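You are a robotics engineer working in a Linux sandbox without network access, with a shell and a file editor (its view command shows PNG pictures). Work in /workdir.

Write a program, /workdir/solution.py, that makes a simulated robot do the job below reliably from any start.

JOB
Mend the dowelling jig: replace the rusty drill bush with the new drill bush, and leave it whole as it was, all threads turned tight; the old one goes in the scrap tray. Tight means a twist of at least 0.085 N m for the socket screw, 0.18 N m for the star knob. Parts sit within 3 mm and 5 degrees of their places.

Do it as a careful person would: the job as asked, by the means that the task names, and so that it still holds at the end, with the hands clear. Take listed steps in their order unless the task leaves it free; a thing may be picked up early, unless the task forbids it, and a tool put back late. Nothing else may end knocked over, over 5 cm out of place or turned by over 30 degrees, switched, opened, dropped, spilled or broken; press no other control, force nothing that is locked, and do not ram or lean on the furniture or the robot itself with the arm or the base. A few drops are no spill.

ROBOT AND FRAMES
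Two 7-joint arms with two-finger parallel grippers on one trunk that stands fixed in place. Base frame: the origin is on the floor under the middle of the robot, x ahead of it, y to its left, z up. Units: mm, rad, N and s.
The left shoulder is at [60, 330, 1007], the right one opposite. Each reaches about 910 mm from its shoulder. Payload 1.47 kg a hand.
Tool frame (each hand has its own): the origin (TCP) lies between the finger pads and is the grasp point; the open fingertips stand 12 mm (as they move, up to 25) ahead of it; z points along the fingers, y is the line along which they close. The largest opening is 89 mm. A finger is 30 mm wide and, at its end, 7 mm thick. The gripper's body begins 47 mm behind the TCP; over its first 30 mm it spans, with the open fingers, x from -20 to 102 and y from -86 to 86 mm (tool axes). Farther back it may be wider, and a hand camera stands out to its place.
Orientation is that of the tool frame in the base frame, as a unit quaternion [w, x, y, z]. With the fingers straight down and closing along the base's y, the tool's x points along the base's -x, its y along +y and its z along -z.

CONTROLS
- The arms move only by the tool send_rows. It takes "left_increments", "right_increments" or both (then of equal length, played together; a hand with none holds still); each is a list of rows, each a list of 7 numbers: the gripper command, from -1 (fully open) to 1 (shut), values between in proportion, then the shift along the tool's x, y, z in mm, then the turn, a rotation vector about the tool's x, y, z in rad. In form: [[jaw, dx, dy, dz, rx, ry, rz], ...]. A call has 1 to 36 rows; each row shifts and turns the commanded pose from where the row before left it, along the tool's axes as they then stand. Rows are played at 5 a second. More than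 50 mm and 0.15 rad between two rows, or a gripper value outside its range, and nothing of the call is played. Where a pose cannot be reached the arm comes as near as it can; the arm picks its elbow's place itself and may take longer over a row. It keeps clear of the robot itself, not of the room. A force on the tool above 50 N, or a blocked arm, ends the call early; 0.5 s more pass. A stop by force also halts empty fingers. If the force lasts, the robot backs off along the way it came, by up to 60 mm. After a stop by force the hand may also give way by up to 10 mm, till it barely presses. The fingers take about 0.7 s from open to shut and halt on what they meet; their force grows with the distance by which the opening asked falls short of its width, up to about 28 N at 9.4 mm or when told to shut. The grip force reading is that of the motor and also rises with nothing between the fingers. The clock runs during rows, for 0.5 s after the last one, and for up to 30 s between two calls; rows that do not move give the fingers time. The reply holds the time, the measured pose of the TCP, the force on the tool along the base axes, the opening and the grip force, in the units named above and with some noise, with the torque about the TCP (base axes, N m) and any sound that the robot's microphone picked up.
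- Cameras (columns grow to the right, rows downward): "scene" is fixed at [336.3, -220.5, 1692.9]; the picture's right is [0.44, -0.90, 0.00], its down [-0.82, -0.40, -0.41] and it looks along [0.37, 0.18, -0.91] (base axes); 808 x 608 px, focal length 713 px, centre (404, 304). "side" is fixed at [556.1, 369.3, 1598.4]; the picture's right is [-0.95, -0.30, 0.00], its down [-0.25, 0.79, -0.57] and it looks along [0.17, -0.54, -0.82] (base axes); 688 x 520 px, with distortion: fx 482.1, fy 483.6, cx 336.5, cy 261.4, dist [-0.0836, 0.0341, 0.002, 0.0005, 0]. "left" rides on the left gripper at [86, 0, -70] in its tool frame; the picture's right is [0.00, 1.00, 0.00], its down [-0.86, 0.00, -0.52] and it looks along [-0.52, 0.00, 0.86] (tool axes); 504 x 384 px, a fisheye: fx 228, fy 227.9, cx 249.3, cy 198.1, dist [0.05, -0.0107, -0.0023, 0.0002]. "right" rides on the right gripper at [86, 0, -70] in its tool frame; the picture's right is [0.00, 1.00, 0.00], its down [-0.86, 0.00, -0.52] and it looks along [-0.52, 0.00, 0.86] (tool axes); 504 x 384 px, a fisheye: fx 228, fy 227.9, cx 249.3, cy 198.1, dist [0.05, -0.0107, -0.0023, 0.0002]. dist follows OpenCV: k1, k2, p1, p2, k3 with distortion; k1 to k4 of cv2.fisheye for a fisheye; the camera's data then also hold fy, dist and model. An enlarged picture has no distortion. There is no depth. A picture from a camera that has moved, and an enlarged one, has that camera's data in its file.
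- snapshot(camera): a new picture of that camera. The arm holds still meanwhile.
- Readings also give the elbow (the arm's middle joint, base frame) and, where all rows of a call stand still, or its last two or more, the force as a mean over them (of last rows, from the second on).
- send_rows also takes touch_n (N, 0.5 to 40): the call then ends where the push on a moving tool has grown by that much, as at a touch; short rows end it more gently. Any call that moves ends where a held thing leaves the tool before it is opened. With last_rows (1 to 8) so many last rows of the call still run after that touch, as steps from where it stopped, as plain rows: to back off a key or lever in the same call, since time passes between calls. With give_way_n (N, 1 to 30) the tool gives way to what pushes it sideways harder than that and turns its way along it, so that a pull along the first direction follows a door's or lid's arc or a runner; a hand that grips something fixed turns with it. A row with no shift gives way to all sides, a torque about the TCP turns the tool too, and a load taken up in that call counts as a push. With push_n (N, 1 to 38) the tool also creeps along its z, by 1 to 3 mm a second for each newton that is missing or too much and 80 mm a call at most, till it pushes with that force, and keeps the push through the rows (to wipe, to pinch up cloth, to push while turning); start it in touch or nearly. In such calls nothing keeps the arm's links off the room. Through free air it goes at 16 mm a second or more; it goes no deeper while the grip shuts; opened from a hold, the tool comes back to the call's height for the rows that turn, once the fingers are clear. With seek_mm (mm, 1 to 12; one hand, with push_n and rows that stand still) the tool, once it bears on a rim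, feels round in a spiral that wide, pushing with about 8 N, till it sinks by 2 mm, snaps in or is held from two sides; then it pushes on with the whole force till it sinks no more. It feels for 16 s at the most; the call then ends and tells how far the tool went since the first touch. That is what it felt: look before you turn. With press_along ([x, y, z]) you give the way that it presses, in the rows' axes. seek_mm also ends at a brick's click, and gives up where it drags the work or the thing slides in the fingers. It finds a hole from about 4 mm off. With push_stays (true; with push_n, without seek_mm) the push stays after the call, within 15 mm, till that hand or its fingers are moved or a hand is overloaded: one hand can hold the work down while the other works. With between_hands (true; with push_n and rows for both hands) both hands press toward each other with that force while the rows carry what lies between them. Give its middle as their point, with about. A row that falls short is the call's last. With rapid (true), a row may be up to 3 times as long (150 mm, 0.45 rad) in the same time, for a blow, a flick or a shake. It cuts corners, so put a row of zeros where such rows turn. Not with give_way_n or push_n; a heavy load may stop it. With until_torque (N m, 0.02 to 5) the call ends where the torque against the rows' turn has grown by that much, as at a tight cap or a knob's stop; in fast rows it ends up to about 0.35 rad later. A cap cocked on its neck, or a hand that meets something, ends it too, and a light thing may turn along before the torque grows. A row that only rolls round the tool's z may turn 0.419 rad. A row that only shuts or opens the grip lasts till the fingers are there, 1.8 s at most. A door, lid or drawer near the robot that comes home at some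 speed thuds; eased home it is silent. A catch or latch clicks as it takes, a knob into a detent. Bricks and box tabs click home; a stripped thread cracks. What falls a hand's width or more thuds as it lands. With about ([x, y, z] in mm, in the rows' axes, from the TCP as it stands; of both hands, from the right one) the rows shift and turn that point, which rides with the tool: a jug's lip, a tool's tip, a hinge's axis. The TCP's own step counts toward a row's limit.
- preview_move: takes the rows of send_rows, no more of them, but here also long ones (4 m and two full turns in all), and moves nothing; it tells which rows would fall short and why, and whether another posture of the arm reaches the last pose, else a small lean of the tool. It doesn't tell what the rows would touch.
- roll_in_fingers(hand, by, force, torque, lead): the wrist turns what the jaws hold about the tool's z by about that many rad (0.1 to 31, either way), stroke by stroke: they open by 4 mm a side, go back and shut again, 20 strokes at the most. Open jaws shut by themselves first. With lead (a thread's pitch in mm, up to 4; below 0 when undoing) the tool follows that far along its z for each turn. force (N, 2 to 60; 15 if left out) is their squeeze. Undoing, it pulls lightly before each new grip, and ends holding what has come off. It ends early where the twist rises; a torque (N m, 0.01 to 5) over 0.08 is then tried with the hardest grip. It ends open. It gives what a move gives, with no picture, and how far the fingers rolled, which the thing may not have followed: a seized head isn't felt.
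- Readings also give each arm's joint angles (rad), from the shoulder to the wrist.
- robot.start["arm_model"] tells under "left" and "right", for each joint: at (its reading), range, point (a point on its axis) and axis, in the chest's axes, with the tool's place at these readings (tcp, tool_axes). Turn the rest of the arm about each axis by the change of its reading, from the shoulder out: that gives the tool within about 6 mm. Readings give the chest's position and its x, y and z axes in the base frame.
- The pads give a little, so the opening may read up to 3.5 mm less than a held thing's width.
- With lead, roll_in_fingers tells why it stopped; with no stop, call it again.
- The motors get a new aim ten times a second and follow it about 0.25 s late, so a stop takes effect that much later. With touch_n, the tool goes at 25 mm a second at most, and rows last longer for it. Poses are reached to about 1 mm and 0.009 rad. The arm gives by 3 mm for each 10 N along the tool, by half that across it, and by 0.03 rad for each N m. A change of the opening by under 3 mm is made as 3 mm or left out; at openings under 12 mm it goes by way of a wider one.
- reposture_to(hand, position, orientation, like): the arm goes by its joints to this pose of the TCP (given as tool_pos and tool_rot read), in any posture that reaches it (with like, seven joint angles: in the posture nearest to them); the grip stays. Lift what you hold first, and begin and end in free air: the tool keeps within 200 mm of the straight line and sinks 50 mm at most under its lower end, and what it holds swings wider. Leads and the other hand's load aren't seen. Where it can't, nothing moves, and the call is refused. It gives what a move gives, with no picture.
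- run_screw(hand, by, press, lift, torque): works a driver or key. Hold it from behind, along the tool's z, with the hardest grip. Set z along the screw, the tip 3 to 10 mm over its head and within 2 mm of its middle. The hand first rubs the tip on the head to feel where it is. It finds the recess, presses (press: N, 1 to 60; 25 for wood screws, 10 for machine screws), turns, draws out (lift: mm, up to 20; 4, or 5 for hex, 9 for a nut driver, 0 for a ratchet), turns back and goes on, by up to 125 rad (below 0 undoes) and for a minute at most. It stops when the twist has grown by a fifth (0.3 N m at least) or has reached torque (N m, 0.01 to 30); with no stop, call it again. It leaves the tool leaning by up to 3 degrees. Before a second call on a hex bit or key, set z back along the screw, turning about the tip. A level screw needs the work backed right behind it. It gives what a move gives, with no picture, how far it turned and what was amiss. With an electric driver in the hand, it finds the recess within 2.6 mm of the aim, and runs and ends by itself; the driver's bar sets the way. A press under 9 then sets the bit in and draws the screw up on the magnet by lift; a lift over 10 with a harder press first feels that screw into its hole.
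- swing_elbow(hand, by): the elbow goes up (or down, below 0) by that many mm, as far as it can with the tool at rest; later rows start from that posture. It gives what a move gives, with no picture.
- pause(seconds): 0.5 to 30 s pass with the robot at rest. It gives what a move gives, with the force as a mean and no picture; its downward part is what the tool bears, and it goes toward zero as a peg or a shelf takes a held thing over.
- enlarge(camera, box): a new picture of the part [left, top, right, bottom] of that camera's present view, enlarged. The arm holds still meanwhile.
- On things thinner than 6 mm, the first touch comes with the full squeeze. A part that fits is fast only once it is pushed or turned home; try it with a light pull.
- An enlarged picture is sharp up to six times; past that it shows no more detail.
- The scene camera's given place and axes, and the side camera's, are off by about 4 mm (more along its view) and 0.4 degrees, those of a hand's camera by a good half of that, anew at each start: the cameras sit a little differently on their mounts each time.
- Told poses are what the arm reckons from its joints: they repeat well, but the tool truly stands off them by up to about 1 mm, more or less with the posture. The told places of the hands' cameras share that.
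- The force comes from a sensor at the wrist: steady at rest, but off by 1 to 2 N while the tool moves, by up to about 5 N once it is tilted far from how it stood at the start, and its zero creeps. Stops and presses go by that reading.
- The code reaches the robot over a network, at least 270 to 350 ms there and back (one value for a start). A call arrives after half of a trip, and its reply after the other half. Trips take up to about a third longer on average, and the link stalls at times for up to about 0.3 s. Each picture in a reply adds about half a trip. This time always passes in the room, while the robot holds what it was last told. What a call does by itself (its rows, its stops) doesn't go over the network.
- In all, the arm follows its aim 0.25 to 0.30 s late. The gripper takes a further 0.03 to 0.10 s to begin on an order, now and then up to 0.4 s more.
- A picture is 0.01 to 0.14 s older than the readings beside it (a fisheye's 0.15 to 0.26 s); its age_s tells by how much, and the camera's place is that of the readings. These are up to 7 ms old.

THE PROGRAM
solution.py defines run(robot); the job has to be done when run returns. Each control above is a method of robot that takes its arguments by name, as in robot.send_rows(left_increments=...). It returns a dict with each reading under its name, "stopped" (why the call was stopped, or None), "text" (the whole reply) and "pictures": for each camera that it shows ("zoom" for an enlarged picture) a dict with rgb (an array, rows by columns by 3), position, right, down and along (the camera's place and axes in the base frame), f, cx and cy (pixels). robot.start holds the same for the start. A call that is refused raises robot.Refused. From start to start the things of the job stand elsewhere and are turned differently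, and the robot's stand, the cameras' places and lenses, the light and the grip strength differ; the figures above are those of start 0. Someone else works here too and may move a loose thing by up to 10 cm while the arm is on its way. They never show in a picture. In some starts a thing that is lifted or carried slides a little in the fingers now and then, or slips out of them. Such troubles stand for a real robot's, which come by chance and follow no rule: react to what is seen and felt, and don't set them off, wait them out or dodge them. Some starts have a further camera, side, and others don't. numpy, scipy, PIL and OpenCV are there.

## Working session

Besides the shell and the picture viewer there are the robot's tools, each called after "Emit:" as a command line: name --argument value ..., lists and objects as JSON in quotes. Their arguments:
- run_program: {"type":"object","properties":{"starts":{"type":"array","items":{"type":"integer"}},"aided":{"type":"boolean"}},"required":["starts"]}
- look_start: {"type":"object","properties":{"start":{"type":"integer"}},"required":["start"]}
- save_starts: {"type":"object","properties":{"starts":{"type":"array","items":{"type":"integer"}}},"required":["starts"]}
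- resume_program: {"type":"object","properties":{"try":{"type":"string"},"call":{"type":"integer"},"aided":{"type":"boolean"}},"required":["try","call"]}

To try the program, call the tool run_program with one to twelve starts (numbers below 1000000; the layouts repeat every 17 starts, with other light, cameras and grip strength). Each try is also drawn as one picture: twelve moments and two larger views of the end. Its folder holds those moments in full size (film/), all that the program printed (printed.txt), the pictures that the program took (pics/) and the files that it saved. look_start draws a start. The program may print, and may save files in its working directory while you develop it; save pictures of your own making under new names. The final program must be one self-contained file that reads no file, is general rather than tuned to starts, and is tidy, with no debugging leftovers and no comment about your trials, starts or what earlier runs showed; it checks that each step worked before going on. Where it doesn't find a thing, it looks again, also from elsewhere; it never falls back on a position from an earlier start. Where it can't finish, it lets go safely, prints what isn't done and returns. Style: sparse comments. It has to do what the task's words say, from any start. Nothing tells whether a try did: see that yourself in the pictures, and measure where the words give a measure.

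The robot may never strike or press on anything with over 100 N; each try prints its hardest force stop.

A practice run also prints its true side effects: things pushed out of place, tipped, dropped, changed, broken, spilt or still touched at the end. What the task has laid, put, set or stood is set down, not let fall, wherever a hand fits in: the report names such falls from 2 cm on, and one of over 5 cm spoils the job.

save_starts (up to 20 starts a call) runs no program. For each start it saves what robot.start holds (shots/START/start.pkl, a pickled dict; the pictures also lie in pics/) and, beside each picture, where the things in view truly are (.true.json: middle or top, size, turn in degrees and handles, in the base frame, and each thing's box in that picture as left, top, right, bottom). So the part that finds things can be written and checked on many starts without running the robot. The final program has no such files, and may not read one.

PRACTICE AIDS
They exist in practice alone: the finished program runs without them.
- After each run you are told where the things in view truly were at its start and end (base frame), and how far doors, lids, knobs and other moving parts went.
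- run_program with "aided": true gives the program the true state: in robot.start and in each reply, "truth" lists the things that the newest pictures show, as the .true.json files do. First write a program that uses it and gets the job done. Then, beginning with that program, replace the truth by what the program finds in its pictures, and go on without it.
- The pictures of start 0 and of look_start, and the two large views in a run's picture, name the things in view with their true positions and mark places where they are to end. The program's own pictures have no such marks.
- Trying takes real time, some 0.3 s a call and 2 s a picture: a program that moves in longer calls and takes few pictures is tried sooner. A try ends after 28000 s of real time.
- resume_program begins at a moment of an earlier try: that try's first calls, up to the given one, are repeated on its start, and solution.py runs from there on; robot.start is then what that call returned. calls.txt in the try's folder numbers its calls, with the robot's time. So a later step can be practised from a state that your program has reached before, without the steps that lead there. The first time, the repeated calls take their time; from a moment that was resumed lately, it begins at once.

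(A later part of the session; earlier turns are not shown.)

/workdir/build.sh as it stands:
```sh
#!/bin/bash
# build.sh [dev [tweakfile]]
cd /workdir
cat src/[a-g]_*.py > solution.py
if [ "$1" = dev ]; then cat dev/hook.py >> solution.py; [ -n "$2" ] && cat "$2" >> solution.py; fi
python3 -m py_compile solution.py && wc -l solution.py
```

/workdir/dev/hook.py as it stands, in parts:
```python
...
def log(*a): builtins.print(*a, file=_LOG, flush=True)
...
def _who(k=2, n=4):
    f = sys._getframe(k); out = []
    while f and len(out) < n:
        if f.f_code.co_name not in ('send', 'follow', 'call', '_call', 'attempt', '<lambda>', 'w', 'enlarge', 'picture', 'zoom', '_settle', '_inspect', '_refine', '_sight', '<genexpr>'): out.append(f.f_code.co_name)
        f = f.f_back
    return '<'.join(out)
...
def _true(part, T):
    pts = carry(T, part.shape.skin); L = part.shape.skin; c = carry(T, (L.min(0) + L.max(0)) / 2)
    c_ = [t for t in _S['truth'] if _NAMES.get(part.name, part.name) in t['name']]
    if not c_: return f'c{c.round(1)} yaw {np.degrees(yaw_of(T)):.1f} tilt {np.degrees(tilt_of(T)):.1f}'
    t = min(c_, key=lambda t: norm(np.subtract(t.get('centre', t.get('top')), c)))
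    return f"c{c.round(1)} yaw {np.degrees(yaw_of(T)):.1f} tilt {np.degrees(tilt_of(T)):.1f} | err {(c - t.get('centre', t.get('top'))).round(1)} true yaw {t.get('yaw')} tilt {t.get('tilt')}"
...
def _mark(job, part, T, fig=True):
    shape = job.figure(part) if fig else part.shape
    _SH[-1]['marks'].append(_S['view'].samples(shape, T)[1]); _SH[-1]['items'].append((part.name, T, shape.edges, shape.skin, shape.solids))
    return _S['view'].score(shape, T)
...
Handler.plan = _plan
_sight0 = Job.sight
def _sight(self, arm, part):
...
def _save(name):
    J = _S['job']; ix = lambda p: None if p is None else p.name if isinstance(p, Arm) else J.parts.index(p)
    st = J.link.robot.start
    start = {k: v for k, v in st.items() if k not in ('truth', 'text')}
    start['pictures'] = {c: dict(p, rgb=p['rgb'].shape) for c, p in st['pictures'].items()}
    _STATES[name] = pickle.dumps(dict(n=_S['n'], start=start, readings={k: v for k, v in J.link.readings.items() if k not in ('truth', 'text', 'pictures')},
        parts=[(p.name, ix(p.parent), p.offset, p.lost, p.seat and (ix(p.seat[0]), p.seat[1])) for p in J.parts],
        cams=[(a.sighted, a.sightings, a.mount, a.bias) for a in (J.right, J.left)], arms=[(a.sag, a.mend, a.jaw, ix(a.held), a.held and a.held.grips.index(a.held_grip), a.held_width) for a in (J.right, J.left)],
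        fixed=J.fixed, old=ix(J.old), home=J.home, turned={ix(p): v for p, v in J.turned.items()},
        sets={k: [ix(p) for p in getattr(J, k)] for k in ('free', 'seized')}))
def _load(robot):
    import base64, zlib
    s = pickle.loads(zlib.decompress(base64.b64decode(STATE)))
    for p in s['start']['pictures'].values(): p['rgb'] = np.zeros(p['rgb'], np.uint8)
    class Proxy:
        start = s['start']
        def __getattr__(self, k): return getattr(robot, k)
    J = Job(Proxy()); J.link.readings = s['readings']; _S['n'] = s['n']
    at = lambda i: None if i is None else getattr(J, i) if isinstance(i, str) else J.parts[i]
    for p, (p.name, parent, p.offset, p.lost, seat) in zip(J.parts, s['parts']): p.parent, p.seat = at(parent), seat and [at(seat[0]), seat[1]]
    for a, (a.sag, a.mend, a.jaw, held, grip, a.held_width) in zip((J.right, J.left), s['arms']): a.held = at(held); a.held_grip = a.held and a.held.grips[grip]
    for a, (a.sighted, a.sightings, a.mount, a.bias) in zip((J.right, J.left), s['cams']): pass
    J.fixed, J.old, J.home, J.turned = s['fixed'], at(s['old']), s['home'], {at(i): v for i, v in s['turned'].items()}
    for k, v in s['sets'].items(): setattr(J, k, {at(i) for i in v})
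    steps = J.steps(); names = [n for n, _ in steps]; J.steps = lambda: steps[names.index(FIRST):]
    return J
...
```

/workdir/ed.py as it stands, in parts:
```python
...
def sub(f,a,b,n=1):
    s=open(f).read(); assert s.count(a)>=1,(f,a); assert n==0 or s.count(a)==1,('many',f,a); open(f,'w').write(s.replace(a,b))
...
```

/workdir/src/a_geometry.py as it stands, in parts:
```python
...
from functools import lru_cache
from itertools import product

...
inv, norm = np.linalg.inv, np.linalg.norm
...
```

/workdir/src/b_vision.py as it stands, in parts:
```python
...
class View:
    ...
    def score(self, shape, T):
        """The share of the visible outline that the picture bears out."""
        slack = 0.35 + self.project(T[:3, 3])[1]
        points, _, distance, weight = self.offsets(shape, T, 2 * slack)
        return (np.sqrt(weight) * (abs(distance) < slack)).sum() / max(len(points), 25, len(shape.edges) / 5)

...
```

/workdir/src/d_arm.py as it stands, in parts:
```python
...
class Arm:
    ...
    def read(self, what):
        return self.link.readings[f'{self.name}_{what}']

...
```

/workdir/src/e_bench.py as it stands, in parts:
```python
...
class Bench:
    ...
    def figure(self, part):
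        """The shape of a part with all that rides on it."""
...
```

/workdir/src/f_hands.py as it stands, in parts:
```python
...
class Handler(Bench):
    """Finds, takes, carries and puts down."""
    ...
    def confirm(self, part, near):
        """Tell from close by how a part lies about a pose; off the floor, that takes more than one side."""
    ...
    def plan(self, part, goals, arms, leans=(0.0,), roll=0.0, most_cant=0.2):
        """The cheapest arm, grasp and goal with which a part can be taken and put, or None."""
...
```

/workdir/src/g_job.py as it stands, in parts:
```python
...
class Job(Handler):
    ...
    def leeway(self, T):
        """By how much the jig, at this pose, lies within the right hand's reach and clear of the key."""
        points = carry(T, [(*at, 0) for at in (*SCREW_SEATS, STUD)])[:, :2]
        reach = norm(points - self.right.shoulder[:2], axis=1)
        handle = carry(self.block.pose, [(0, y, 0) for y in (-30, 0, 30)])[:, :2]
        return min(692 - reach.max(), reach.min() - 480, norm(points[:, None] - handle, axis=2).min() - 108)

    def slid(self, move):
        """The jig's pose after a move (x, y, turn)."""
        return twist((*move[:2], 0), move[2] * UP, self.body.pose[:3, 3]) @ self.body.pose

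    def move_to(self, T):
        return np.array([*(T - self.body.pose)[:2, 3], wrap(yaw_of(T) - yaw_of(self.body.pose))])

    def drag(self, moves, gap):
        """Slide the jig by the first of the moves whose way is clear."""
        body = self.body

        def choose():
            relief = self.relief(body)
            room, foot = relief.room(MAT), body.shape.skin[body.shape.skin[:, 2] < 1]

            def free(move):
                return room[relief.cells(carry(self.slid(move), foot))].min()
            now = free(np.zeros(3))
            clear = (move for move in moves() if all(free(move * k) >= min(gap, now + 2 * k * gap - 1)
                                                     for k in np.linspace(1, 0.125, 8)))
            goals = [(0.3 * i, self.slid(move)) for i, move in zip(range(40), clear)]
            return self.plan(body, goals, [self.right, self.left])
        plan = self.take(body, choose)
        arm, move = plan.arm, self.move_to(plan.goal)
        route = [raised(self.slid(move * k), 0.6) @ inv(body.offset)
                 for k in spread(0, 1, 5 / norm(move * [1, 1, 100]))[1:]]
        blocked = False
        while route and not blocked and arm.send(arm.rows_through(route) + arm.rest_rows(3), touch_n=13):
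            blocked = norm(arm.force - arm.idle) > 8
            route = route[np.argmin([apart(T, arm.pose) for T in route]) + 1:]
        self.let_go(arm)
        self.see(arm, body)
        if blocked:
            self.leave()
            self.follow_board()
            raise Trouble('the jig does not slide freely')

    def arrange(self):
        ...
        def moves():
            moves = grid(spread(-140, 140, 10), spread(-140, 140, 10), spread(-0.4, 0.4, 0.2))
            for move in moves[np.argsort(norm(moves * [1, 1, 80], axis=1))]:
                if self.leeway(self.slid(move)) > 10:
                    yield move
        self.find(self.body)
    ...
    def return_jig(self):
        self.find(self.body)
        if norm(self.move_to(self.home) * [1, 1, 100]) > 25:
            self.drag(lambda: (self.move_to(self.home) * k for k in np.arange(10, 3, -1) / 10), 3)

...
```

```bash
cd /workdir && sed -n 361,700p src/g_job.py
```

```text
            view = self.zoom(arm, self.around(carry(self.body.pose, self.body.shape.skin), 5), *self.bushes)
            shares = [view.colour_share(bush.shape, bush.pose, is_brown) for bush in self.bushes]
            if max(shares) > 0.2 + sorted(shares)[1]:
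                self.old = self.bushes[np.argmax(shares)]
                self.old.name, self.new.seat = 'rusty bush', self.old.seat
                return
        raise Trouble('no bush looks rusty')

    def scrapped(self):
        self.find(self.old)
        middle = carry(inv(self.tray.pose) @ self.old.pose, (0, 0, 20))
        return self.old.parent is None and (abs(middle) < [38, 50, 35]).all()

    def scrap(self):
        old, tray = self.old, self.tray

        def choose():
            places = grid([-14, 0, 14], [-20, 0, 20], [4])
            goals = [(norm(at[:2]) / 20, tray.pose @ frame(at, yaw)) for at in places for yaw in np.arange(24) * PI / 12]
            return self.plan(old, sorted(goals, key=lambda f: f[0]), [self.right], LEANS)
        self.find(tray)
        if self.scrapped():
            return
        if old.seated:
            self.arrange()
        elif choose() is None:
            self.fetch(old)
        plan = self.take(old, choose)
        arm, place = plan.arm, inv(tray.pose) @ plan.goal
        self.go(arm, raised(plan.goal @ inv(old.offset), 24))
        self.see(arm, tray)
        self.put(arm, tray.pose @ place)
        self.see(arm, old)
        if not self.scrapped():
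            raise Trouble('the rusty bush is not in the tray')

    def seats(self, part):
        parent, offset = part.seat
        yaws = [0] if part.period > 2 else np.arange(24) * PI / 12
        return [(0, parent.pose @ offset @ frame(yaw=yaw)) for yaw in yaws]

    def bring(self, part, leans=LEANS, roll=0.0):
        """Take a part so that it can be put in its seat."""
        def choose():
            return self.plan(part, self.seats(part), [self.right], leans, roll)
        for _ in range(3):
            if choose():
                break
            self.shift(part)
        return self.take(part, choose).goal

    def aim(self, arm, parent, place, height, short=0.0):
        """Look at the held part and at what takes it, then bring it to a height over its place there."""
        def tool(height):
            return raised(parent.pose @ place, height) @ inv(arm.held.offset)
        hover = tool(height + 12)
        steps = ((-70, 0, 0), (0, 60, 0), (0, -60, 0), (0, 0, 0)) if arm.held is self.plate else ((-25, 0, 0), (0, 0, 0))
        looks = [frame(hover[:3, :3] @ step * [1, 1, 0]) @ hover for step in steps]
        looks = [self.clear_over(arm, T) for T in looks]
        self.go(arm, next((T for T in looks if arm.spare(T) > 8), looks[-1]))
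        self.see(arm, parent)
        self.inspect(arm)
        goal = tool(height) @ frame((-short, 0, 0))
        self.travel(arm, self.clear_over(arm, goal))
        arm.settle(raised(goal, (arm.pose - goal)[2, 3]), arm.held.offset[:3, 3], 0.7)
        if arm.feel(goal, 3) > 2:
            raise Trouble(f'the {arm.held.name} met something over its place')
        return tool

    def insert(self, arm, goal, short=0.0):
        """Slide the held part into its seat, to so much short of home."""
        part, parent = arm.held, arm.held.seat[0]
        place = inv(parent.pose) @ goal
        for _ in range(3):
            tool = self.aim(arm, parent, place, part.travel + 3)
            height = part.travel + 3
            for dx, dy in ((0, 0), (1, 0), (-1, 0), (0, 1), (0, -1)):
                arm.settle(tool(height) @ frame((dx, dy, 0)), part.offset[:3, 3])
                way = arm.pose[2, 3] - tool(short - 3)[2, 3]
                arm.send(arm.shift_rows(-way * UP, int(way / 2.5) + 1), touch_n=4 if short else 8)
                if arm.pose[2, 3] < tool(short + 3)[2, 3]:
                    return
                height = arm.pose[2, 3] - tool(0)[2, 3] + 2
                arm.move(tool(height))
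            arm.move(tool(part.travel + 10), 6)
        raise Trouble(f'the {part.name} does not go in')

    def seat(self, arm, goal, short=0.0):
        part = arm.held
        self.insert(arm, goal, short)
        self.let_go(arm, part.seat[0])
        part.offset = raised(part.seat[1], short)

    def check_seated(self, part):
        """Look from above whether a part sits in its place."""
        arm, expected = self.right, part.pose
        for roll in (arm.turn, 0.0, 2.0):
            _, T = self.lookout(expected[:3, 3], max(MAT + 140, expected[2, 3] + part.shape.skin[:, 2].max() + 50),
                                [arm], roll)
            if T is None:
                continue
            self.go(arm, T, 89)
            self.see(arm, part)
            expected = part.pose
            if part is self.key or self.refine(arm, part) and apart(part.pose, expected) < 3 + (part in self.screws):
                part.pose = expected
                return
            part.pose = expected
        part.attach(None)
        part.lost = True
        raise Trouble(f'the {part.name} is not in its place')

    def install(self, part, short=0.0):
        self.find(part)
        if not part.at_home(short):
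            self.arrange()
            self.seat(self.right, self.bring(part), short)
        self.check_seated(part)

    def start_screws(self):
        """Run both screws most of the way down; one alone would lever the plate up."""
        for screw in self.screws:
            if screw.undone:
                self.install(screw, THREAD)
                thread, turns = self.thread(screw, 1), 0.0
                for _ in range(12):
                    thread.regrip(1)
                    turned = thread.stroke(1, until_torque=0.05)[0]
                    if turns or not thread.is_free():
                        turns += turned
                        thread.centre[2] -= turned
                    if turns > 4:
                        break
                self.right.release(thread.grip.opening)
                self.withdraw(self.right, screw)
                if turns < 3:
                    raise Trouble('a screw does not run down')
                screw.undone = False

    def snug(self, screw, back=0.0):
        """Turn a screw with the fingers until it bears on the plate, then back by an angle."""
        thread = self.thread(screw, 1)
        thread.centre[2] -= max((screw.offset - screw.seat[1])[2, 3] - 0.4, 0)
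        for _ in range(6):
            thread.regrip(1)
            if thread.stroke(1, 0.2, until_torque=0.04)[1]:
                thread.roll(0.1, 0.05)
                if thread.twist > 0.03:
                    break
        if back:
            thread.regrip(-1)
            thread.roll(-back, 0.4)
        screw.offset = screw.seat[1]
        self.right.release(thread.grip.opening)
        self.withdraw(self.right, screw)

    def take_key(self):
        arm, key = self.right, self.key
        if arm.held is not key:
            self.return_key()
            self.take(key, lambda: self.plan(key, [(0, key.pose)], [arm]))

    def return_key(self):
        arm, key = self.right, self.key
        self.find(key)
        if not key.at_home():
            if arm.held is key:
                goal = self.best_goal(arm, arm.held_grip, inv(key.offset), self.seats(key), self.relief())[1]
                goal = self.seats(key)[0][1] @ frame(yaw=PI) if goal is None else goal
            else:
                goal = self.bring(key, LEANS[LEANS < 0.01])     # its tip is to be on the camera's side
            self.seat(arm, goal)
            self.check_seated(key)

    def socket(self, screw, way):
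        """Set the key in a screw, with the wrist free to turn that way."""
        arm, key = self.right, self.key
        if not arm.held:
            self.arrange()
        self.take_key()
        yaw = yaw_of(arm.posed(screw.pose[:3, 3] + 130 * UP, -1.9 * way) @ key.offset)
        self.aim(arm, self.body, inv(self.body.pose) @ frame(carry(screw.pose, (0, 0, 26)), yaw), 8, 8)
        if not self.refine(arm, screw):
            raise Trouble('the head of a screw is not seen')
        head = carry(screw.pose, (0, 0, 26))
        # The head's rim tells how far the tip stands out, and with that where the camera has it.
        socket = Socket(arm, head)
        socket.hover((0, 4.2))
        if not socket.touch() or socket.depth > 3:
            raise Trouble('the key does not touch the head')
        key.pose = raised(key.pose, socket.depth)
        arm.send(arm.shift_rows(3.5 * UP, 2))
        self.inspect(arm)
        socket = Socket(arm, head)
        socket.enter(way)
        return socket

    def crack(self, screw):
        """Loosen with the key a screw that the fingers could not turn."""
        socket = self.socket(screw, -1)
        socket.roll(-min(socket.arm.turn + socket.arm.ROLL, 3), 0.09)
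        socket.leave()
        self.seized.discard(screw)
        self.turned[screw] = 0.5

    def tighten(self, screw):
        for _ in range(4):
            socket = self.socket(screw, 1)
            tight = socket.tighten(self.SCREW_TORQUE)
            socket.leave()
            if tight:
                return
        raise Trouble('a screw does not get tight')

    def start_knob(self):
        """Set the knob on the stud and turn it until a pull finds it held."""
        arm, knob = self.right, self.knob
        self.remove_knob()
        self.arrange()
        goal = self.bring(knob, (0.0,), -2.5)
        for _ in range(4):
            idle = arm.force, arm.torque
            self.insert(arm, goal, knob.travel)
            thread = Thread(arm, knob, arm.held_grip)
            thread.idle = idle
            thread.stroke(1, push_n=3, until_torque=0.1)
            arm.press()
            if not thread.is_free():
                arm.forget(self.body)
                knob.pose = frame(carry(self.body.pose @ knob.seat[1], 6 * UP), yaw_of(knob.pose))
                knob.undone = False
                return thread
            arm.move(raised(arm.pose, 6))
        raise Trouble('the knob does not take the thread')

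    def fit_knob(self):
        arm, knob = self.right, self.knob
        self.find(knob)
        thread = self.thread(knob, 1) if knob.seated and not knob.undone else self.start_knob()
        thread.centre[2] = (self.body.pose @ knob.seat[1] @ thread.grip.tool(0))[2, 3] + 1
        for _ in range(14):
            thread.regrip(1)
            if thread.stroke(1, until_torque=0.08)[1]:
                if arm.turn > 1.5:
                    thread.regrip(1)
                arm.press(14)       # or the jig would turn along
                thread.give_way(0.16)
                tight = thread.tighten(self.KNOB_TORQUE)
                arm.press()
                if tight:
                    break
        else:
            raise Trouble('the knob does not get tight')
        knob.pose = frame((self.body.pose @ knob.seat[1])[:3, 3], yaw_of(arm.pose))
        arm.release(thread.grip.opening)
        self.withdraw(arm, knob)
        self.check_seated(knob)

    def recover(self):
        """Empty both hands and lift them clear."""
        for arm in (self.right, self.left):
            part = arm.held
            if part is self.body:
                self.let_go(arm)
            elif part:
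                self.draw_out(arm, (self.clear_over(arm, arm.pose) - arm.pose)[2, 3])
                self.inspect(arm)
                self.find(self.body)
                if part is self.key:
                    self.return_key()
                else:
                    self.set_aside(arm)
            elif arm.pose[2, 3] < self.SAFE:
                arm.release(arm.width + 6 * (arm.jaw > 0.99))
                arm.move(raised(arm.pose, 40), 10)

    def unload(self):
        """Set down, right where it is, whatever a hand still holds."""
        for arm in (self.right, self.left):
            part = arm.held
            if part:
                arm.feel(raised(arm.pose, BENCH - arm.pose[2, 3]), 4)
                self.let_go(arm, lost=True)

    def steps(self):
        first, second = self.screws
        return [('look over the bench', self.unfold),
                ('measure the jig', self.align),
                ('measure the left of the board', lambda: self.sight(self.left, self.holder)),
                ('find the new bush', lambda: self.search(self.new)),
                ('feel the height of the jig', self.level),
                ('fetch the new bush', lambda: self.fetch(self.new)),
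                ('take the knob off', self.remove_knob),
                ('take the stop bar off', lambda: self.lift_off(self.bar)),
                ('undo the screws', self.free_screws),
                ('take the keeper plate off', self.remove_plate),
                ('tell the rusty bush', self.pick_rusty),
                ('scrap the rusty bush', self.scrap),
                ('fit the new bush', lambda: self.install(self.new)),
                ('fit the keeper plate', lambda: self.install(self.plate)),
                ('run the screws down', self.start_screws),
                ('level the plate', lambda: self.snug(second, 2.8)),
                ('turn the first screw home', lambda: self.snug(first)),
                ('turn the second screw home', lambda: self.snug(second)),
                ('tighten the first screw', lambda: self.tighten(first)),
                ('tighten the second screw', lambda: self.tighten(second)),
                ('put the key back', self.return_key),
                ('fit the stop bar', lambda: self.install(self.bar)),
                ('fit and tighten the knob', self.fit_knob),
                ('slide the jig back', self.return_jig),
                ('take the hands away', self.leave)]

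    @staticmethod
    def attempt(step, tries, mend=lambda: None):
        for _ in range(tries):
            try:
                step()
                return True
            except Trouble as why:
                print(f'  {why}')
            mend()
        return False

    def make_safe(self):
        if not self.attempt(self.recover, 3):
            self.attempt(self.unload, 2)

    def work(self):
        steps = self.steps()
        for i, (name, step) in enumerate(steps):
            print(name)
            if not self.attempt(step, 5, self.make_safe):
                print('Not done: ' + ', '.join(name for name, _ in steps[i:]) + '.')
                self.attempt(self.leave, 1)
                return
        print('The jig is mended.')


def run(robot):
    Job(robot).work()
```

```bash
cd /workdir && cat ed.py lg.sh res.py dev/tw2.py dev/x_end.py && ls runs | tail -12 && python3 - <<'E'
import re
s=open('dev/hook.py').read()
s=s.replace("parts=[(p.name, ix(p.parent), p.offset, p.lost, p.seat","parts=[(p.name, ix(p.parent), p.offset, p.lost, p.undone, p.seat")
s=s.replace("for k in ('free', 'seized')}","for k in ('seized',)}")
s=s.replace("for p, (p.name, parent, p.offset, p.lost, seat)","for p, (p.name, parent, p.offset, p.lost, p.undone, seat)")
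s=s.replace("_sight0 = Job.sight","""_confirm0 = Handler.confirm
def _confirm(self, part, near):
    t = time.process_time(); log(f'     confirm {part.name} near', _true(part, near)); n = len(_SH)
    r = _confirm0(self, part, near)
    if r and len(_SH) > n: _mark(self, part, part.pose)
    log(f'     confirm[{len(_SH)-1}] {part.name} {r} views {len(_SH)-n} seated {part.seated}', _true(part, part.pose), f'{time.process_time()-t:.1f}s'); return r
Handler.confirm = _confirm
_adopt0 = Handler.adopt
def _adopt(self, part, T):
    log(f'     adopt {part.name} {_S["view"].score(self.figure(part), T):.2f}', _true(part, T)); _adopt0(self, part, T)
Handler.adopt = _adopt
_sight0 = Job.sight""")
s=s.replace("'_sight', '<genexpr>'","'_sight', '_confirm', '<genexpr>'")
open('dev/hook.py','w').write(s)
E
grep -n "undone\|seized" dev/hook.py
```

```text
A,B,C,D,E,F,G=['src/'+x for x in('a_geometry.py','b_vision.py','c_world.py','d_arm.py','e_bench.py','f_hands.py','g_job.py')]
def sub(f,a,b,n=1):
    s=open(f).read(); assert s.count(a)>=1,(f,a); assert n==0 or s.count(a)==1,('many',f,a); open(f,'w').write(s.replace(a,b))
def cut(f,a,b,new):
    s=open(f).read(); i=s.index(a); j=s.index(b,i) if b else len(s); open(f,'w').write(s[:i]+new+s[j:])
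#!/bin/bash
# lg.sh run from to
awk -v a=$2 -v b=${3:-9999} '/^#/{n=substr($1,2)+0} n>=a&&n<=b' runs/$1/log.txt | sed -e 's/<work<run//; s/<work//; s/(right hand): the force on the tool changed.*/TOUCH/; s/(left hand): the force on the tool changed.*/TOUCH/; s/stopped in row/row/; s/_zoom<//; s/true yaw/ty/; s/  */ /g' | cut -c1-${W:-170}
# res.py RUN "step words" [tweak]  -> builds a resume solution
import sys,pickle,zlib,base64,os
S=pickle.load(open(f'runs/{sys.argv[1]}/states.pkl','rb')); name=[n for n in S if sys.argv[2] in n][0]
tw=open(sys.argv[3] if len(sys.argv)>3 else 'dev/tw2.py').read()
open('/tmp/res.py','w').write(f"STATE={base64.b64encode(zlib.compress(S[name]))!r}\nFIRST={name!r}\n"+tw)
os.system('./build.sh dev /tmp/res.py'); print(name,'call',pickle.loads(S[name])['n'])
def TWEAK(J):
    a = J.attempt
    J.attempt = lambda step, tries, *m: a(step, min(tries, 3), *m)
def TWEAK(J):
    a = J.attempt
    J.attempt = lambda step, tries, *m: a(step, min(tries, 2), *m)
    S = dict(J.steps())
    names = ['look over the bench','measure the jig','feel the height of the jig','tighten the first screw','tighten the second screw','put the key back','take the knob off','take the stop bar off','fit the stop bar','fit and tighten the knob','slide the jig back','take the hands away']
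    J.steps = lambda: [(n, S[n]) for n in names]
    def nosearch(part): raise Trouble('no search for ' + part.name)
    J.search = nosearch
022_start9
023_start0
023_start3
023_start9
024_start1
024_start10
024_start13
024_start15
024_start2
024_start5
024_start6
024_start8
114:        parts=[(p.name, ix(p.parent), p.offset, p.lost, p.undone, p.seat and (ix(p.seat[0]), p.seat[1])) for p in J.parts],
117:        sets={k: [ix(p) for p in getattr(J, k)] for k in ('seized',)}))
127:    for p, (p.name, parent, p.offset, p.lost, p.undone, seat) in zip(J.parts, s['parts']): p.parent, p.seat = at(parent), seat and [at(seat[0]), seat[1]]
```

```bash
cd /workdir && ./build.sh dev dev/tw2.py
```

```text
2310 solution.py
```

Emit:
run_program --starts '[1,5,8,2]' --aided true

```text
start 1: the program ran to its end; ended at 1318 s after 556 calls; force stops 0; side effects: none; picture: runs/025_start1/film.png
truly, at the start (base frame, mm): dowelling jig body middle [619.0, -166.0, 782.0], turned -105.0 degrees; drill bush middle [618.0, -133.0, 779.0], turned -105.0 degrees; drill bush middle [832.0, 131.0, 769.0], turned 174.0 degrees; drill bush middle [601.0, -194.0, 779.0], turned -105.0 degrees; keeper plate middle [619.0, -166.0, 792.0], turned -105.0 degrees; stop bar middle [636.0, -171.0, 801.0], turned -105.0 degrees; socket screw middle [625.0, -109.0, 786.0], turned -105.0 degrees; socket screw middle [594.0, -218.0, 786.0], turned -105.0 degrees; star knob middle [636.0, -171.0, 820.0], turned -105.0 degrees; rusty drill bush middle [610.0, -163.0, 779.0], turned -105.0 degrees; scrap tray top [790.0, -350.0, 753.0], turned -90.0 degrees; tee handle hex key middle [633.0, -349.0, 810.0], turned -90.0 degrees; jig repair job board middle [705.0, -100.0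, 767.0], turned -90.0 degrees; scrap tray middle [790.0, -350.0, 760.0], turned -90.0 degrees
truly, at the end (base frame, mm): dowelling jig body middle [611.0, -165.0, 782.0], turned -108.0 degrees; drill bush middle [611.0, -132.0, 779.0], turned -108.0 degrees; drill bush middle [601.0, -162.0, 779.0], turned 120.0 degrees; drill bush middle [592.0, -192.0, 779.0], turned -108.0 degrees; keeper plate middle [611.0, -164.0, 792.0], turned -107.0 degrees; stop bar middle [627.0, -170.0, 801.0], turned -108.0 degrees; socket screw middle [619.0, -107.0, 786.0], turned -95.0 degrees; socket screw middle [584.0, -216.0, 786.0], turned 64.0 degrees; star knob middle [627.0, -170.0, 820.0], turned -60.0 degrees; rusty drill bush middle [790.0, -349.0, 773.0], turned 105.0 degrees; scrap tray top [790.0, -350.0, 753.0], turned -90.0 degrees; tee handle hex key middle [635.0, -350.0, 810.0], turned -90.0 degrees; buffing cloth middle [728.0, -659.0, 759.0], its own corners [[616.0, -683.0, 741.0], [723.0, -680.0, 741.0], [851.0, -581.0, 741.0], [709.0, -714.0, 762.0]], 20% lying open; scrap tray middle [790.0, -350.0, 760.0], turned -90.0 degrees
#556 The jig is mended.

start 5: the program ran to its end; ended at 1420 s after 606 calls; force stops 0; side effects: none; picture: runs/025_start5/film.png
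truly, at the start (base frame, mm): dowelling jig body middle [723.0, -186.0, 782.0], turned -93.0 degrees; drill bush middle [715.0, -153.0, 779.0], turned -93.0 degrees; drill bush middle [797.0, 78.0, 769.0], turned -74.0 degrees; drill bush middle [712.0, -217.0, 779.0], turned -93.0 degrees; keeper plate middle [724.0, -186.0, 792.0], turned -93.0 degrees; stop bar middle [741.0, -187.0, 801.0], turned -93.0 degrees; socket screw middle [717.0, -128.0, 786.0], turned -93.0 degrees; socket screw middle [710.0, -242.0, 786.0], turned -93.0 degrees; star knob middle [740.0, -187.0, 820.0], turned -93.0 degrees; rusty drill bush middle [713.0, -185.0, 779.0], turned -93.0 degrees; scrap tray top [840.0, -450.0, 753.0], turned -90.0 degrees; tee handle hex key middle [683.0, -449.0, 810.0], turned -90.0 degrees
truly, at the end (base frame, mm): dowelling jig body middle [707.0, -188.0, 782.0], turned -93.0 degrees; drill bush middle [698.0, -156.0, 779.0], turned -92.0 degrees; drill bush middle [697.0, -187.0, 779.0], turned -124.0 degrees; drill bush middle [695.0, -219.0, 779.0], turned -94.0 degrees; keeper plate middle [707.0, -188.0, 792.0], turned -93.0 degrees; stop bar middle [724.0, -188.0, 801.0], turned -93.0 degrees; socket screw middle [699.0, -130.0, 786.0], turned -20.0 degrees; socket screw middle [694.0, -244.0, 786.0], turned -88.0 degrees; star knob middle [724.0, -188.0, 820.0], turned -72.0 degrees; rusty drill bush middle [840.0, -449.0, 773.0], turned -163.0 degrees; scrap tray top [840.0, -450.0, 753.0], turned -90.0 degrees; tee handle hex key middle [686.0, -449.0, 810.0], turned -91.0 degrees; scrap tray middle [840.0, -450.0, 760.0], turned -90.0 degrees; buffing cloth middle [778.0, -759.0, 759.0], its own corners [[666.0, -783.0, 741.0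], [773.0, -780.0, 741.0], [901.0, -681.0, 741.0], [759.0, -814.0, 762.0]], 20% lying open; jig repair job board middle [755.0, -200.0, 767.0], turned -90.0 degrees
#606 The jig is mended.

start 8: the program ran to its end; ended at 1359 s after 583 calls; force stops 0; side effects: none; picture: runs/025_start8/film.png
truly, at the start (base frame, mm): dowelling jig body middle [648.0, 53.0, 782.0], turned -130.0 degrees; drill bush middle [660.0, 84.0, 779.0], turned -130.0 degrees; drill bush middle [766.0, 215.0, 769.0], turned -169.0 degrees; drill bush middle [619.0, 35.0, 779.0], turned -130.0 degrees; keeper plate middle [648.0, 53.0, 792.0], turned -130.0 degrees; stop bar middle [661.0, 43.0, 801.0], turned -130.0 degrees; socket screw middle [677.0, 103.0, 786.0], turned -130.0 degrees; socket screw middle [603.0, 16.0, 786.0], turned -130.0 degrees; star knob middle [661.0, 42.0, 820.0], turned -130.0 degrees; rusty drill bush middle [640.0, 60.0, 779.0], turned -130.0 degrees; scrap tray top [790.0, -350.0, 753.0], turned -90.0 degrees; tee handle hex key middle [636.0, -349.0, 810.0], turned -90.0 degrees; jig repair job board middle [705.0, -100.0, 767.0], turned -90.0 degrees
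truly, at the end (base frame, mm): dowelling jig body middle [637.0, -3.0, 782.0], turned -123.0 degrees; drill bush middle [645.0, 30.0, 779.0], turned -123.0 degrees; drill bush middle [628.0, 3.0, 779.0], turned 122.0 degrees; drill bush middle [611.0, -24.0, 779.0], turned -123.0 degrees; keeper plate middle [636.0, -2.0, 792.0], turned -123.0 degrees; stop bar middle [651.0, -12.0, 801.0], turned -123.0 degrees; socket screw middle [659.0, 51.0, 786.0], turned -66.0 degrees; socket screw middle [597.0, -45.0, 786.0], turned -14.0 degrees; star knob middle [651.0, -12.0, 820.0], turned -56.0 degrees; rusty drill bush middle [791.0, -349.0, 773.0], turned 105.0 degrees; scrap tray top [790.0, -350.0, 753.0], turned -90.0 degrees; tee handle hex key middle [636.0, -351.0, 810.0], turned -90.0 degrees; buffing cloth middle [728.0, -659.0, 759.0], its own corners [[616.0, -683.0, 741.0], [723.0, -680.0, 741.0], [851.0, -581.0, 741.0], [709.0, -714.0, 762.0]], 20% lying open; scrap tray middle [790.0, -350.0, 760.0], turned -90.0 degrees
#583 The jig is mended.

start 2: the program ran to its end; ended at 1370 s after 557 calls; force stops 0; side effects: none; picture: runs/025_start2/film.png
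truly, at the start (base frame, mm): dowelling jig body middle [704.0, -205.0, 782.0], turned -40.0 degrees; drill bush middle [673.0, -192.0, 779.0], turned -40.0 degrees; drill bush middle [840.0, 148.0, 749.0], turned 22.0 degrees; drill bush middle [722.0, -233.0, 779.0], turned -40.0 degrees; keeper plate middle [704.0, -205.0, 792.0], turned -40.0 degrees; stop bar middle [715.0, -192.0, 801.0], turned -40.0 degrees; socket screw middle [654.0, -176.0, 786.0], turned -40.0 degrees; socket screw middle [741.0, -249.0, 786.0], turned -40.0 degrees; star knob middle [715.0, -192.0, 820.0], turned -40.0 degrees; rusty drill bush middle [698.0, -213.0, 779.0], turned -40.0 degrees; scrap tray top [790.0, -450.0, 753.0], turned -90.0 degrees; tee handle hex key middle [633.0, -449.0, 810.0], turned -90.0 degrees
truly, at the end (base frame, mm): dowelling jig body middle [706.0, -202.0, 782.0], turned -40.0 degrees; drill bush middle [675.0, -190.0, 779.0], turned -40.0 degrees; drill bush middle [700.0, -210.0, 779.0], turned -87.0 degrees; drill bush middle [724.0, -230.0, 779.0], turned -40.0 degrees; keeper plate middle [706.0, -202.0, 792.0], turned -40.0 degrees; stop bar middle [717.0, -190.0, 801.0], turned -40.0 degrees; socket screw middle [656.0, -174.0, 786.0], turned -29.0 degrees; socket screw middle [743.0, -246.0, 786.0], turned -95.0 degrees; star knob middle [717.0, -189.0, 820.0], turned -13.0 degrees; rusty drill bush middle [791.0, -448.0, 773.0], turned 60.0 degrees; scrap tray top [790.0, -450.0, 753.0], turned -90.0 degrees; tee handle hex key middle [636.0, -450.0, 810.0], turned -90.0 degrees; scrap tray middle [790.0, -450.0, 760.0], turned -90.0 degrees; buffing cloth middle [728.0, -759.0, 759.0], its own corners [[616.0, -783.0, 741.0], [723.0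, -780.0, 741.0], [851.0, -681.0, 741.0], [709.0, -814.0, 762.0]], 20% lying open; jig repair job board middle [705.0, -200.0, 767.0], turned -90.0 degrees
#557 The jig is mended.
```

```bash
cd /workdir && W=200 ./lg.sh 025_start8 565 | head -60; grep -n ">>>  " runs/025_*/log.txt; grep -n "confirm\|adopt" runs/025_*/log.txt | grep -v "^.*#" | cut -c1-220
```

```text
#565 1324s r press<fit_knob x5 {'push_n': 1} p[642.7 -44.9 842.8] tilt0.3 r -0.75 w27.5 F[1.7 0.3 3.4] Tz0.12 
#566 1326s r release<fit_knob x1 p[641.7 -45.3 841.8] tilt0.4 r -0.74 w38.9 F[ 1. -0.1 0.1] Tz0.01 
#567 1327s r move<withdraw<fit_knob x2 p[641.8 -45.4 868.3] tilt0.1 r -0.74 w38.9 F[ 0.2 -0.5 0. ] Tz0.02 
#568 1329s r travel<go<check_seated<fit_knob x5 p[ 621.3 -100.5 888.9] tilt0.1 r -0.74 w88.7 F[ 0. -0.6 -0.1] Tz0.01 
#569 enlarge right [124, 0, 329, 204] measure<see<check_seated
 match[79] jig 0.95 moved 0.6 c[628.2 -36.5 782.5] yaw -118.1 tilt 0.0 | err [ 0.2 -0.5 0.5] ty -118.0 tilt 0
#570 enlarge right [209, 84, 280, 155] refine<check_seated<fit_knob
 refine[80] star knob True 0.86 moved [0.15 0.01 0. ] c[643.4 -44.5 820. ] yaw 69.4 tilt 0.0 | err [ 0.4 -0.5 -0. ] ty -51.0 tilt 0
>>> slide the jig back
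 plan jig right w56 at [648. 1. 790.] slope 0 roll -0.57 -> [659. 35. 790.] slope 0 roll -0.45 0.0s
#571 1332s r travel<go<approach<take x4 p[648.2 0.3 869.5] tilt0.3 r -0.58 w71.9 F[ 0.1 -0.3 0.1] Tz0.01 
#572 enlarge right [168, 127, 336, 296] measure<see<approach
 match[81] jig 0.89 moved 0.9 c[628.4 -37.3 782.5] yaw -118.2 tilt 0.0 | err [ 0.4 -1.3 0.5] ty -118.0 tilt 0
#573 1334s r move<approach<take<drag x1 p[648.2 0.1 860.3] tilt0.1 r -0.57 w71.9 F[ 0.4 -0.3 0.1] Tz0.01 
 settled [ 0.07 -0.44 -0.3 ] 
#574 1339s r feel<approach<take<drag x18 {'touch_n': 4.0} p[648. -0.3 789.6] tilt0.1 r -0.57 w71.9 F[ 0.1 -0.5 0.1] Tz0.01 
#575 1341s r shut<take<drag<return_jig x1 p[647.6 0.1 790.7] tilt0.2 r -0.57 w56.0 F[-0.2 -0.6 1.5] Tz0.08 
#576 1342s r drag<return_jig x11 {'touch_n': 13} p[648.8 3.1 790.2] tilt0.3 r -0.55 w56.0 F[1.8 2.2 0.4] Tz0.2 row 3 TOUCH
#577 1344s r drag<return_jig x10 {'touch_n': 13} p[649.4 5.5 790.6] tilt0.2 r -0.53 w56.0 F[2. 2.4 0. ] Tz0.17 row 3 TOUCH
#578 1346s r drag<return_jig x9 {'touch_n': 13} p[653.2 18.7 790.1] tilt0.1 r -0.48 w56.0 F[ 1.6 2.2 -1.8] Tz0.07 row 5 TOUCH
#579 1348s r drag<return_jig x7 {'touch_n': 13} p[659.3 31.8 790.8] tilt0.5 r -0.45 w56.0 F[-0.8 -2.3 -5.6] Tz-0.02 
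#580 1350s r release<let_go<drag<return_jig x1 p[659.4 32.3 790.4] tilt0.1 r -0.45 w71.6 F[-0.1 -0.6 -0.6] Tz0.02 
#581 1352s r move<withdraw<let_go<drag x6 p[659.3 32. 871. ] tilt0.8 r -0.46 w71.6 F[ 0. -0.4 -0.4] Tz0.0 
#582 enlarge right [170, 128, 337, 296] measure<see<drag
 match[82] jig 0.89 moved 0.9 c[636.5 -2.5 782.5] yaw -123.1 tilt 0.0 | err [-0.5 0.5 0.5] ty -123.0 tilt 0
>>> take the hands away
#583 1358s r travel<park<leave x22 p[ 577.2 -539.1 981.7] tilt0.5 r 0.00 w71.6 F[ 0. -0.3 -0.2] Tz0.01 
>>> The jig is mended.
sag 0.20000000000004547 cpu 122.972783147
runs/025_start1/log.txt:44:     confirm new bush near c[833.3 129.3 769. ] yaw 0.2 tilt 0.0 | err [ 1.3 -1.7  0. ] true yaw 174.0 tilt 0
runs/025_start1/log.txt:47:     adopt new bush 0.89 c[831.5 131.7 769. ] yaw 0.2 tilt 0.0 | err [-0.5  0.7  0. ] true yaw 174.0 tilt 0
runs/025_start1/log.txt:48:     confirm[13] new bush True views 1 seated False c[831.5 131.7 769. ] yaw 0.2 tilt 0.0 | err [-0.5  0.7  0. ] true yaw 174.0 tilt 0 2.6s
runs/025_start2/log.txt:44:     confirm new bush near c[839.5 146.3 749.9] yaw 179.2 tilt 81.4 | err [-0.5 -1.7  0.9] true yaw 22.0 tilt 82
runs/025_start2/log.txt:47:     adopt new bush 0.87 c[839.3 148.4 749.9] yaw 179.7 tilt 81.4 | err [-0.7  0.4  0.9] true yaw 22.0 tilt 82
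runs/025_start2/log.txt:48:     confirm[13] new bush True views 1 seated False c[839.3 148.4 749.9] yaw 179.7 tilt 81.4 | err [-0.7  0.4  0.9] true yaw 22.0 tilt 82 2.4s
runs/025_start5/log.txt:44:     confirm new bush near c[797.6  79.6 769. ] yaw -0.9 tilt 0.0 | err [0.6 1.6 0. ] true yaw -74.0 tilt 0
runs/025_start5/log.txt:47:     adopt new bush 0.93 c[796.2  78.5 769. ] yaw 4.4 tilt 0.0 | err [-0.8  0.5  0. ] true yaw -74.0 tilt 0
runs/025_start5/log.txt:48:     confirm[13] new bush True views 1 seated False c[796.2  78.5 769. ] yaw 4.4 tilt 0.0 | err [-0.8  0.5  0. ] true yaw -74.0 tilt 0 2.6s
runs/025_start8/log.txt:44:     confirm new bush near c[768.7 217.6 760. ] yaw -1.5 tilt 0.0 | err [ 2.7  2.6 -9. ] true yaw -169.0 tilt 0
runs/025_start8/log.txt:47:     adopt new bush 0.82 c[765.8 215.2 769. ] yaw 4.1 tilt 0.0 | err [-0.2  0.2  0. ] true yaw -169.0 tilt 0
runs/025_start8/log.txt:48:     confirm[13] new bush True views 1 seated False c[765.8 215.2 769. ] yaw 4.1 tilt 0.0 | err [-0.2  0.2  0. ] true yaw -169.0 tilt 0 3.1s
```

View /workdir/runs/025_start8/film.png

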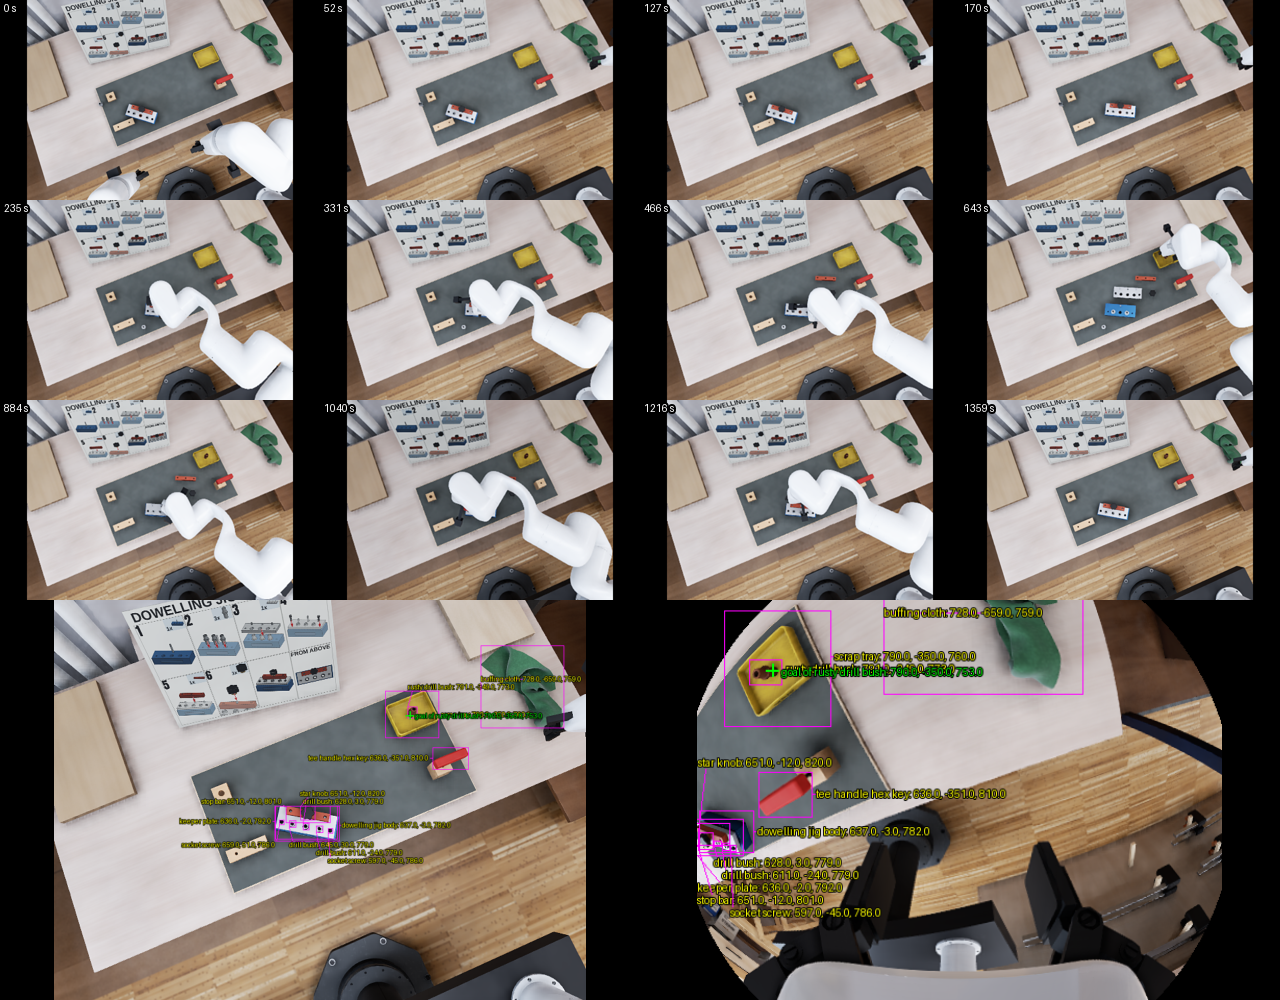

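```bash
cd /workdir && grep -n -B3 -A4 "left the fingers" runs/024_*/log.txt | cut -c1-260 | head -70; python3 - <<'E'
exec(open('ed.py').read())
sub(G,'''        """Slide the jig by the first of the moves whose way is clear."""''','''        """Slide the jig by one of the moves, given as (cost, move), whose way is clear."""''')
sub(G,'''            clear = (move for move in moves() if all(free(move * k) >= min(gap, now + 2 * k * gap - 1)
                                                     for k in np.linspace(1, 0.125, 8)))
            goals = [(0.3 * i, self.slid(move)) for i, move in zip(range(40), clear)]
            return self.plan(body, goals, [self.right, self.left])''','''            goals = ((cost, self.slid(move)) for cost, move in moves()
                     if all(free(move * k) >= min(gap, now + 2 * k * gap - 1) for k in np.linspace(1, 0.125, 8)))
            return self.plan(body, list(islice(goals, 40)), [self.right, self.left])''')
sub(G,'''            for move in moves[np.argsort(norm(moves * [1, 1, 80], axis=1))]:
                if self.leeway(self.slid(move)) > 10:
                    yield move''','''            for cost, move in sorted(zip(norm(moves * [1, 1, 80], axis=1) / 5, moves), key=lambda f: f[0]):
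                if self.leeway(self.slid(move)) > 10:
                    yield cost, move''')
sub(G,'''(self.move_to(self.home) * k for k in np.arange(10, 3, -1) / 10), 3)''','''((3 * i, self.move_to(self.home) * (1 - i / 10)) for i in range(7)), 3)''')
sub(A,'from itertools import product','from itertools import islice, product')
E
```

```text
runs/024_start1/log.txt-411-#212 587s r shut<take<lift_off<work x1  p[ 621.  -168.7  806.1] tilt5.8 r -1.03 w52.0 F[-0.2 -0.1  0.2] Tz0.0 
runs/024_start1/log.txt-412-#213 588s r move<lift_off<work<run x1  p[ 618.6 -167.7  806.5] tilt0.0 r -1.01 w52.0 F[-0.3 -0.3  0.2] Tz0.01 
runs/024_start1/log.txt-413-#214 590s r draw_out<lift_off<work<run x10 {'touch_n': 6} p[ 619.5 -167.9  823.9] tilt0.2 r -1.01 w41.6 F[-0.2 -0.3 -0.1] Tz0.0 stopped in row 5 (right hand): the held thing left the tool; the commanded pose is now the meas
runs/024_start1/log.txt:414:>>>   the keeper plate left the fingers
runs/024_start1/log.txt-415-#215 592s r release<recover<make_safe<work x1  p[ 619.5 -168.2  823.9] tilt0.5 r -1.01 w47.1 F[ 0.4 -0.5 -0.2] Tz0.01 
runs/024_start1/log.txt-416-#216 593s r move<recover<make_safe<work x5  p[ 619.5 -168.2  863.6] tilt0.5 r -1.01 w47.1 F[-0.1 -0.2 -0.3] Tz0.0 
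runs/024_start1/log.txt-417-#217 598s r travel<park<leave<search x17  p[ 581.4 -540.1  980.8] tilt0.1 r 0.00 w47.1 F[ 0.1 -0.3 -0.2] Tz0.0 
runs/024_start1/log.txt-418-#218 enlarge scene [25, 0, 748, 608] _zoom<locate_board<follow_board<search
--
runs/024_start13/log.txt-399-#208 579s r draw_out<lift_off<work<run x10 {'touch_n': 6} p[678.4 -96.1 844.9] tilt0.3 r -1.15 w52.1 F[-0.2 -0.6 -3. ] Tz0.03 
runs/024_start13/log.txt-400-#209 585s r travel<go<put<lift_off x10 {'touch_n': 8} p[597.9 -48.6 790.7] tilt0.4 r -1.04 w52.1 F[ 0.3 -0.5 -1.9] Tz0.02 
runs/024_start13/log.txt-401-#210 586s r feel<put<lift_off<work x13 {'touch_n': 3} p[598.1 -48.5 790.7] tilt0.4 r -1.04 w0.0 F[ 0.7 -0.3 -0.5] Tz0.01 stopped in row 1 (right hand): the held thing left the tool; the commanded pose is now the meas
runs/024_start13/log.txt:402:>>>   the keeper plate left the fingers
runs/024_start13/log.txt-403-#211 587s r release<recover<make_safe<work x1  p[597.9 -48.7 790.4] tilt0.4 r -1.04 w5.9 F[ 0.2 -0.3 -1.2] Tz0.01 
runs/024_start13/log.txt-404-#212 589s r move<recover<make_safe<work x5  p[598.2 -48.6 830.4] tilt0.4 r -1.04 w5.9 F[ 0.3  0.2 -0.6] Tz0.01 
runs/024_start13/log.txt-405-#213 595s r travel<park<leave<search x23  p[ 579.7 -539.9  979.3] tilt0.1 r 0.00 w5.9 F[ 0.2 -0.5 -1.2] Tz0.0 
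runs/024_start13/log.txt-406-#214 enlarge scene [0, 0, 808, 608] _zoom<locate_board<follow_board<search
--
runs/024_start13/log.txt-451-#240 676s r feel<approach<take<bring x3 {'touch_n': 4.0} p[597.6  99.3 807. ] tilt0.4 r -0.01 w21.4 F[ 0.3 -0.4 -0.9] Tz0.02 
runs/024_start13/log.txt-452-#241 677s r shut<take<bring<install x1  p[597.6  99.3 807.1] tilt0.3 r -0.01 w13.5 F[ 0.3 -0.5 -0.9] Tz0.02 
runs/024_start13/log.txt-453-#242 679s r travel<go<aim<insert x10 {'touch_n': 8} p[600.2  89.3 814.9] tilt0.4 r -0.00 w0.0 F[ 0.1 -0.2 -1. ] Tz0.02 stopped in row 3 (right hand): the held thing left the tool; the commanded pose is now the meas
runs/024_start13/log.txt:454:>>>   the new bush left the fingers
runs/024_start13/log.txt-455-#243 681s r release<recover<make_safe<work x1  p[600.1  89.3 814.8] tilt0.4 r -0.00 w5.9 F[ 0.  -0.1 -1.1] Tz0.02 
runs/024_start13/log.txt-456-#244 682s r move<recover<make_safe<work x5  p[600.1  90.1 854.5] tilt0.4 r -0.00 w5.9 F[-0.3 -0.2 -0.7] Tz0.02 
runs/024_start13/log.txt-457-#245 689s r travel<park<leave<search x26  p[ 579.1 -540.8  979.6] tilt0.3 r -0.00 w5.9 F[ 0.2 -0.1 -1.1] Tz0.03 
runs/024_start13/log.txt-458-#246 enlarge scene [0, 0, 808, 608] _zoom<locate_board<follow_board<search
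```

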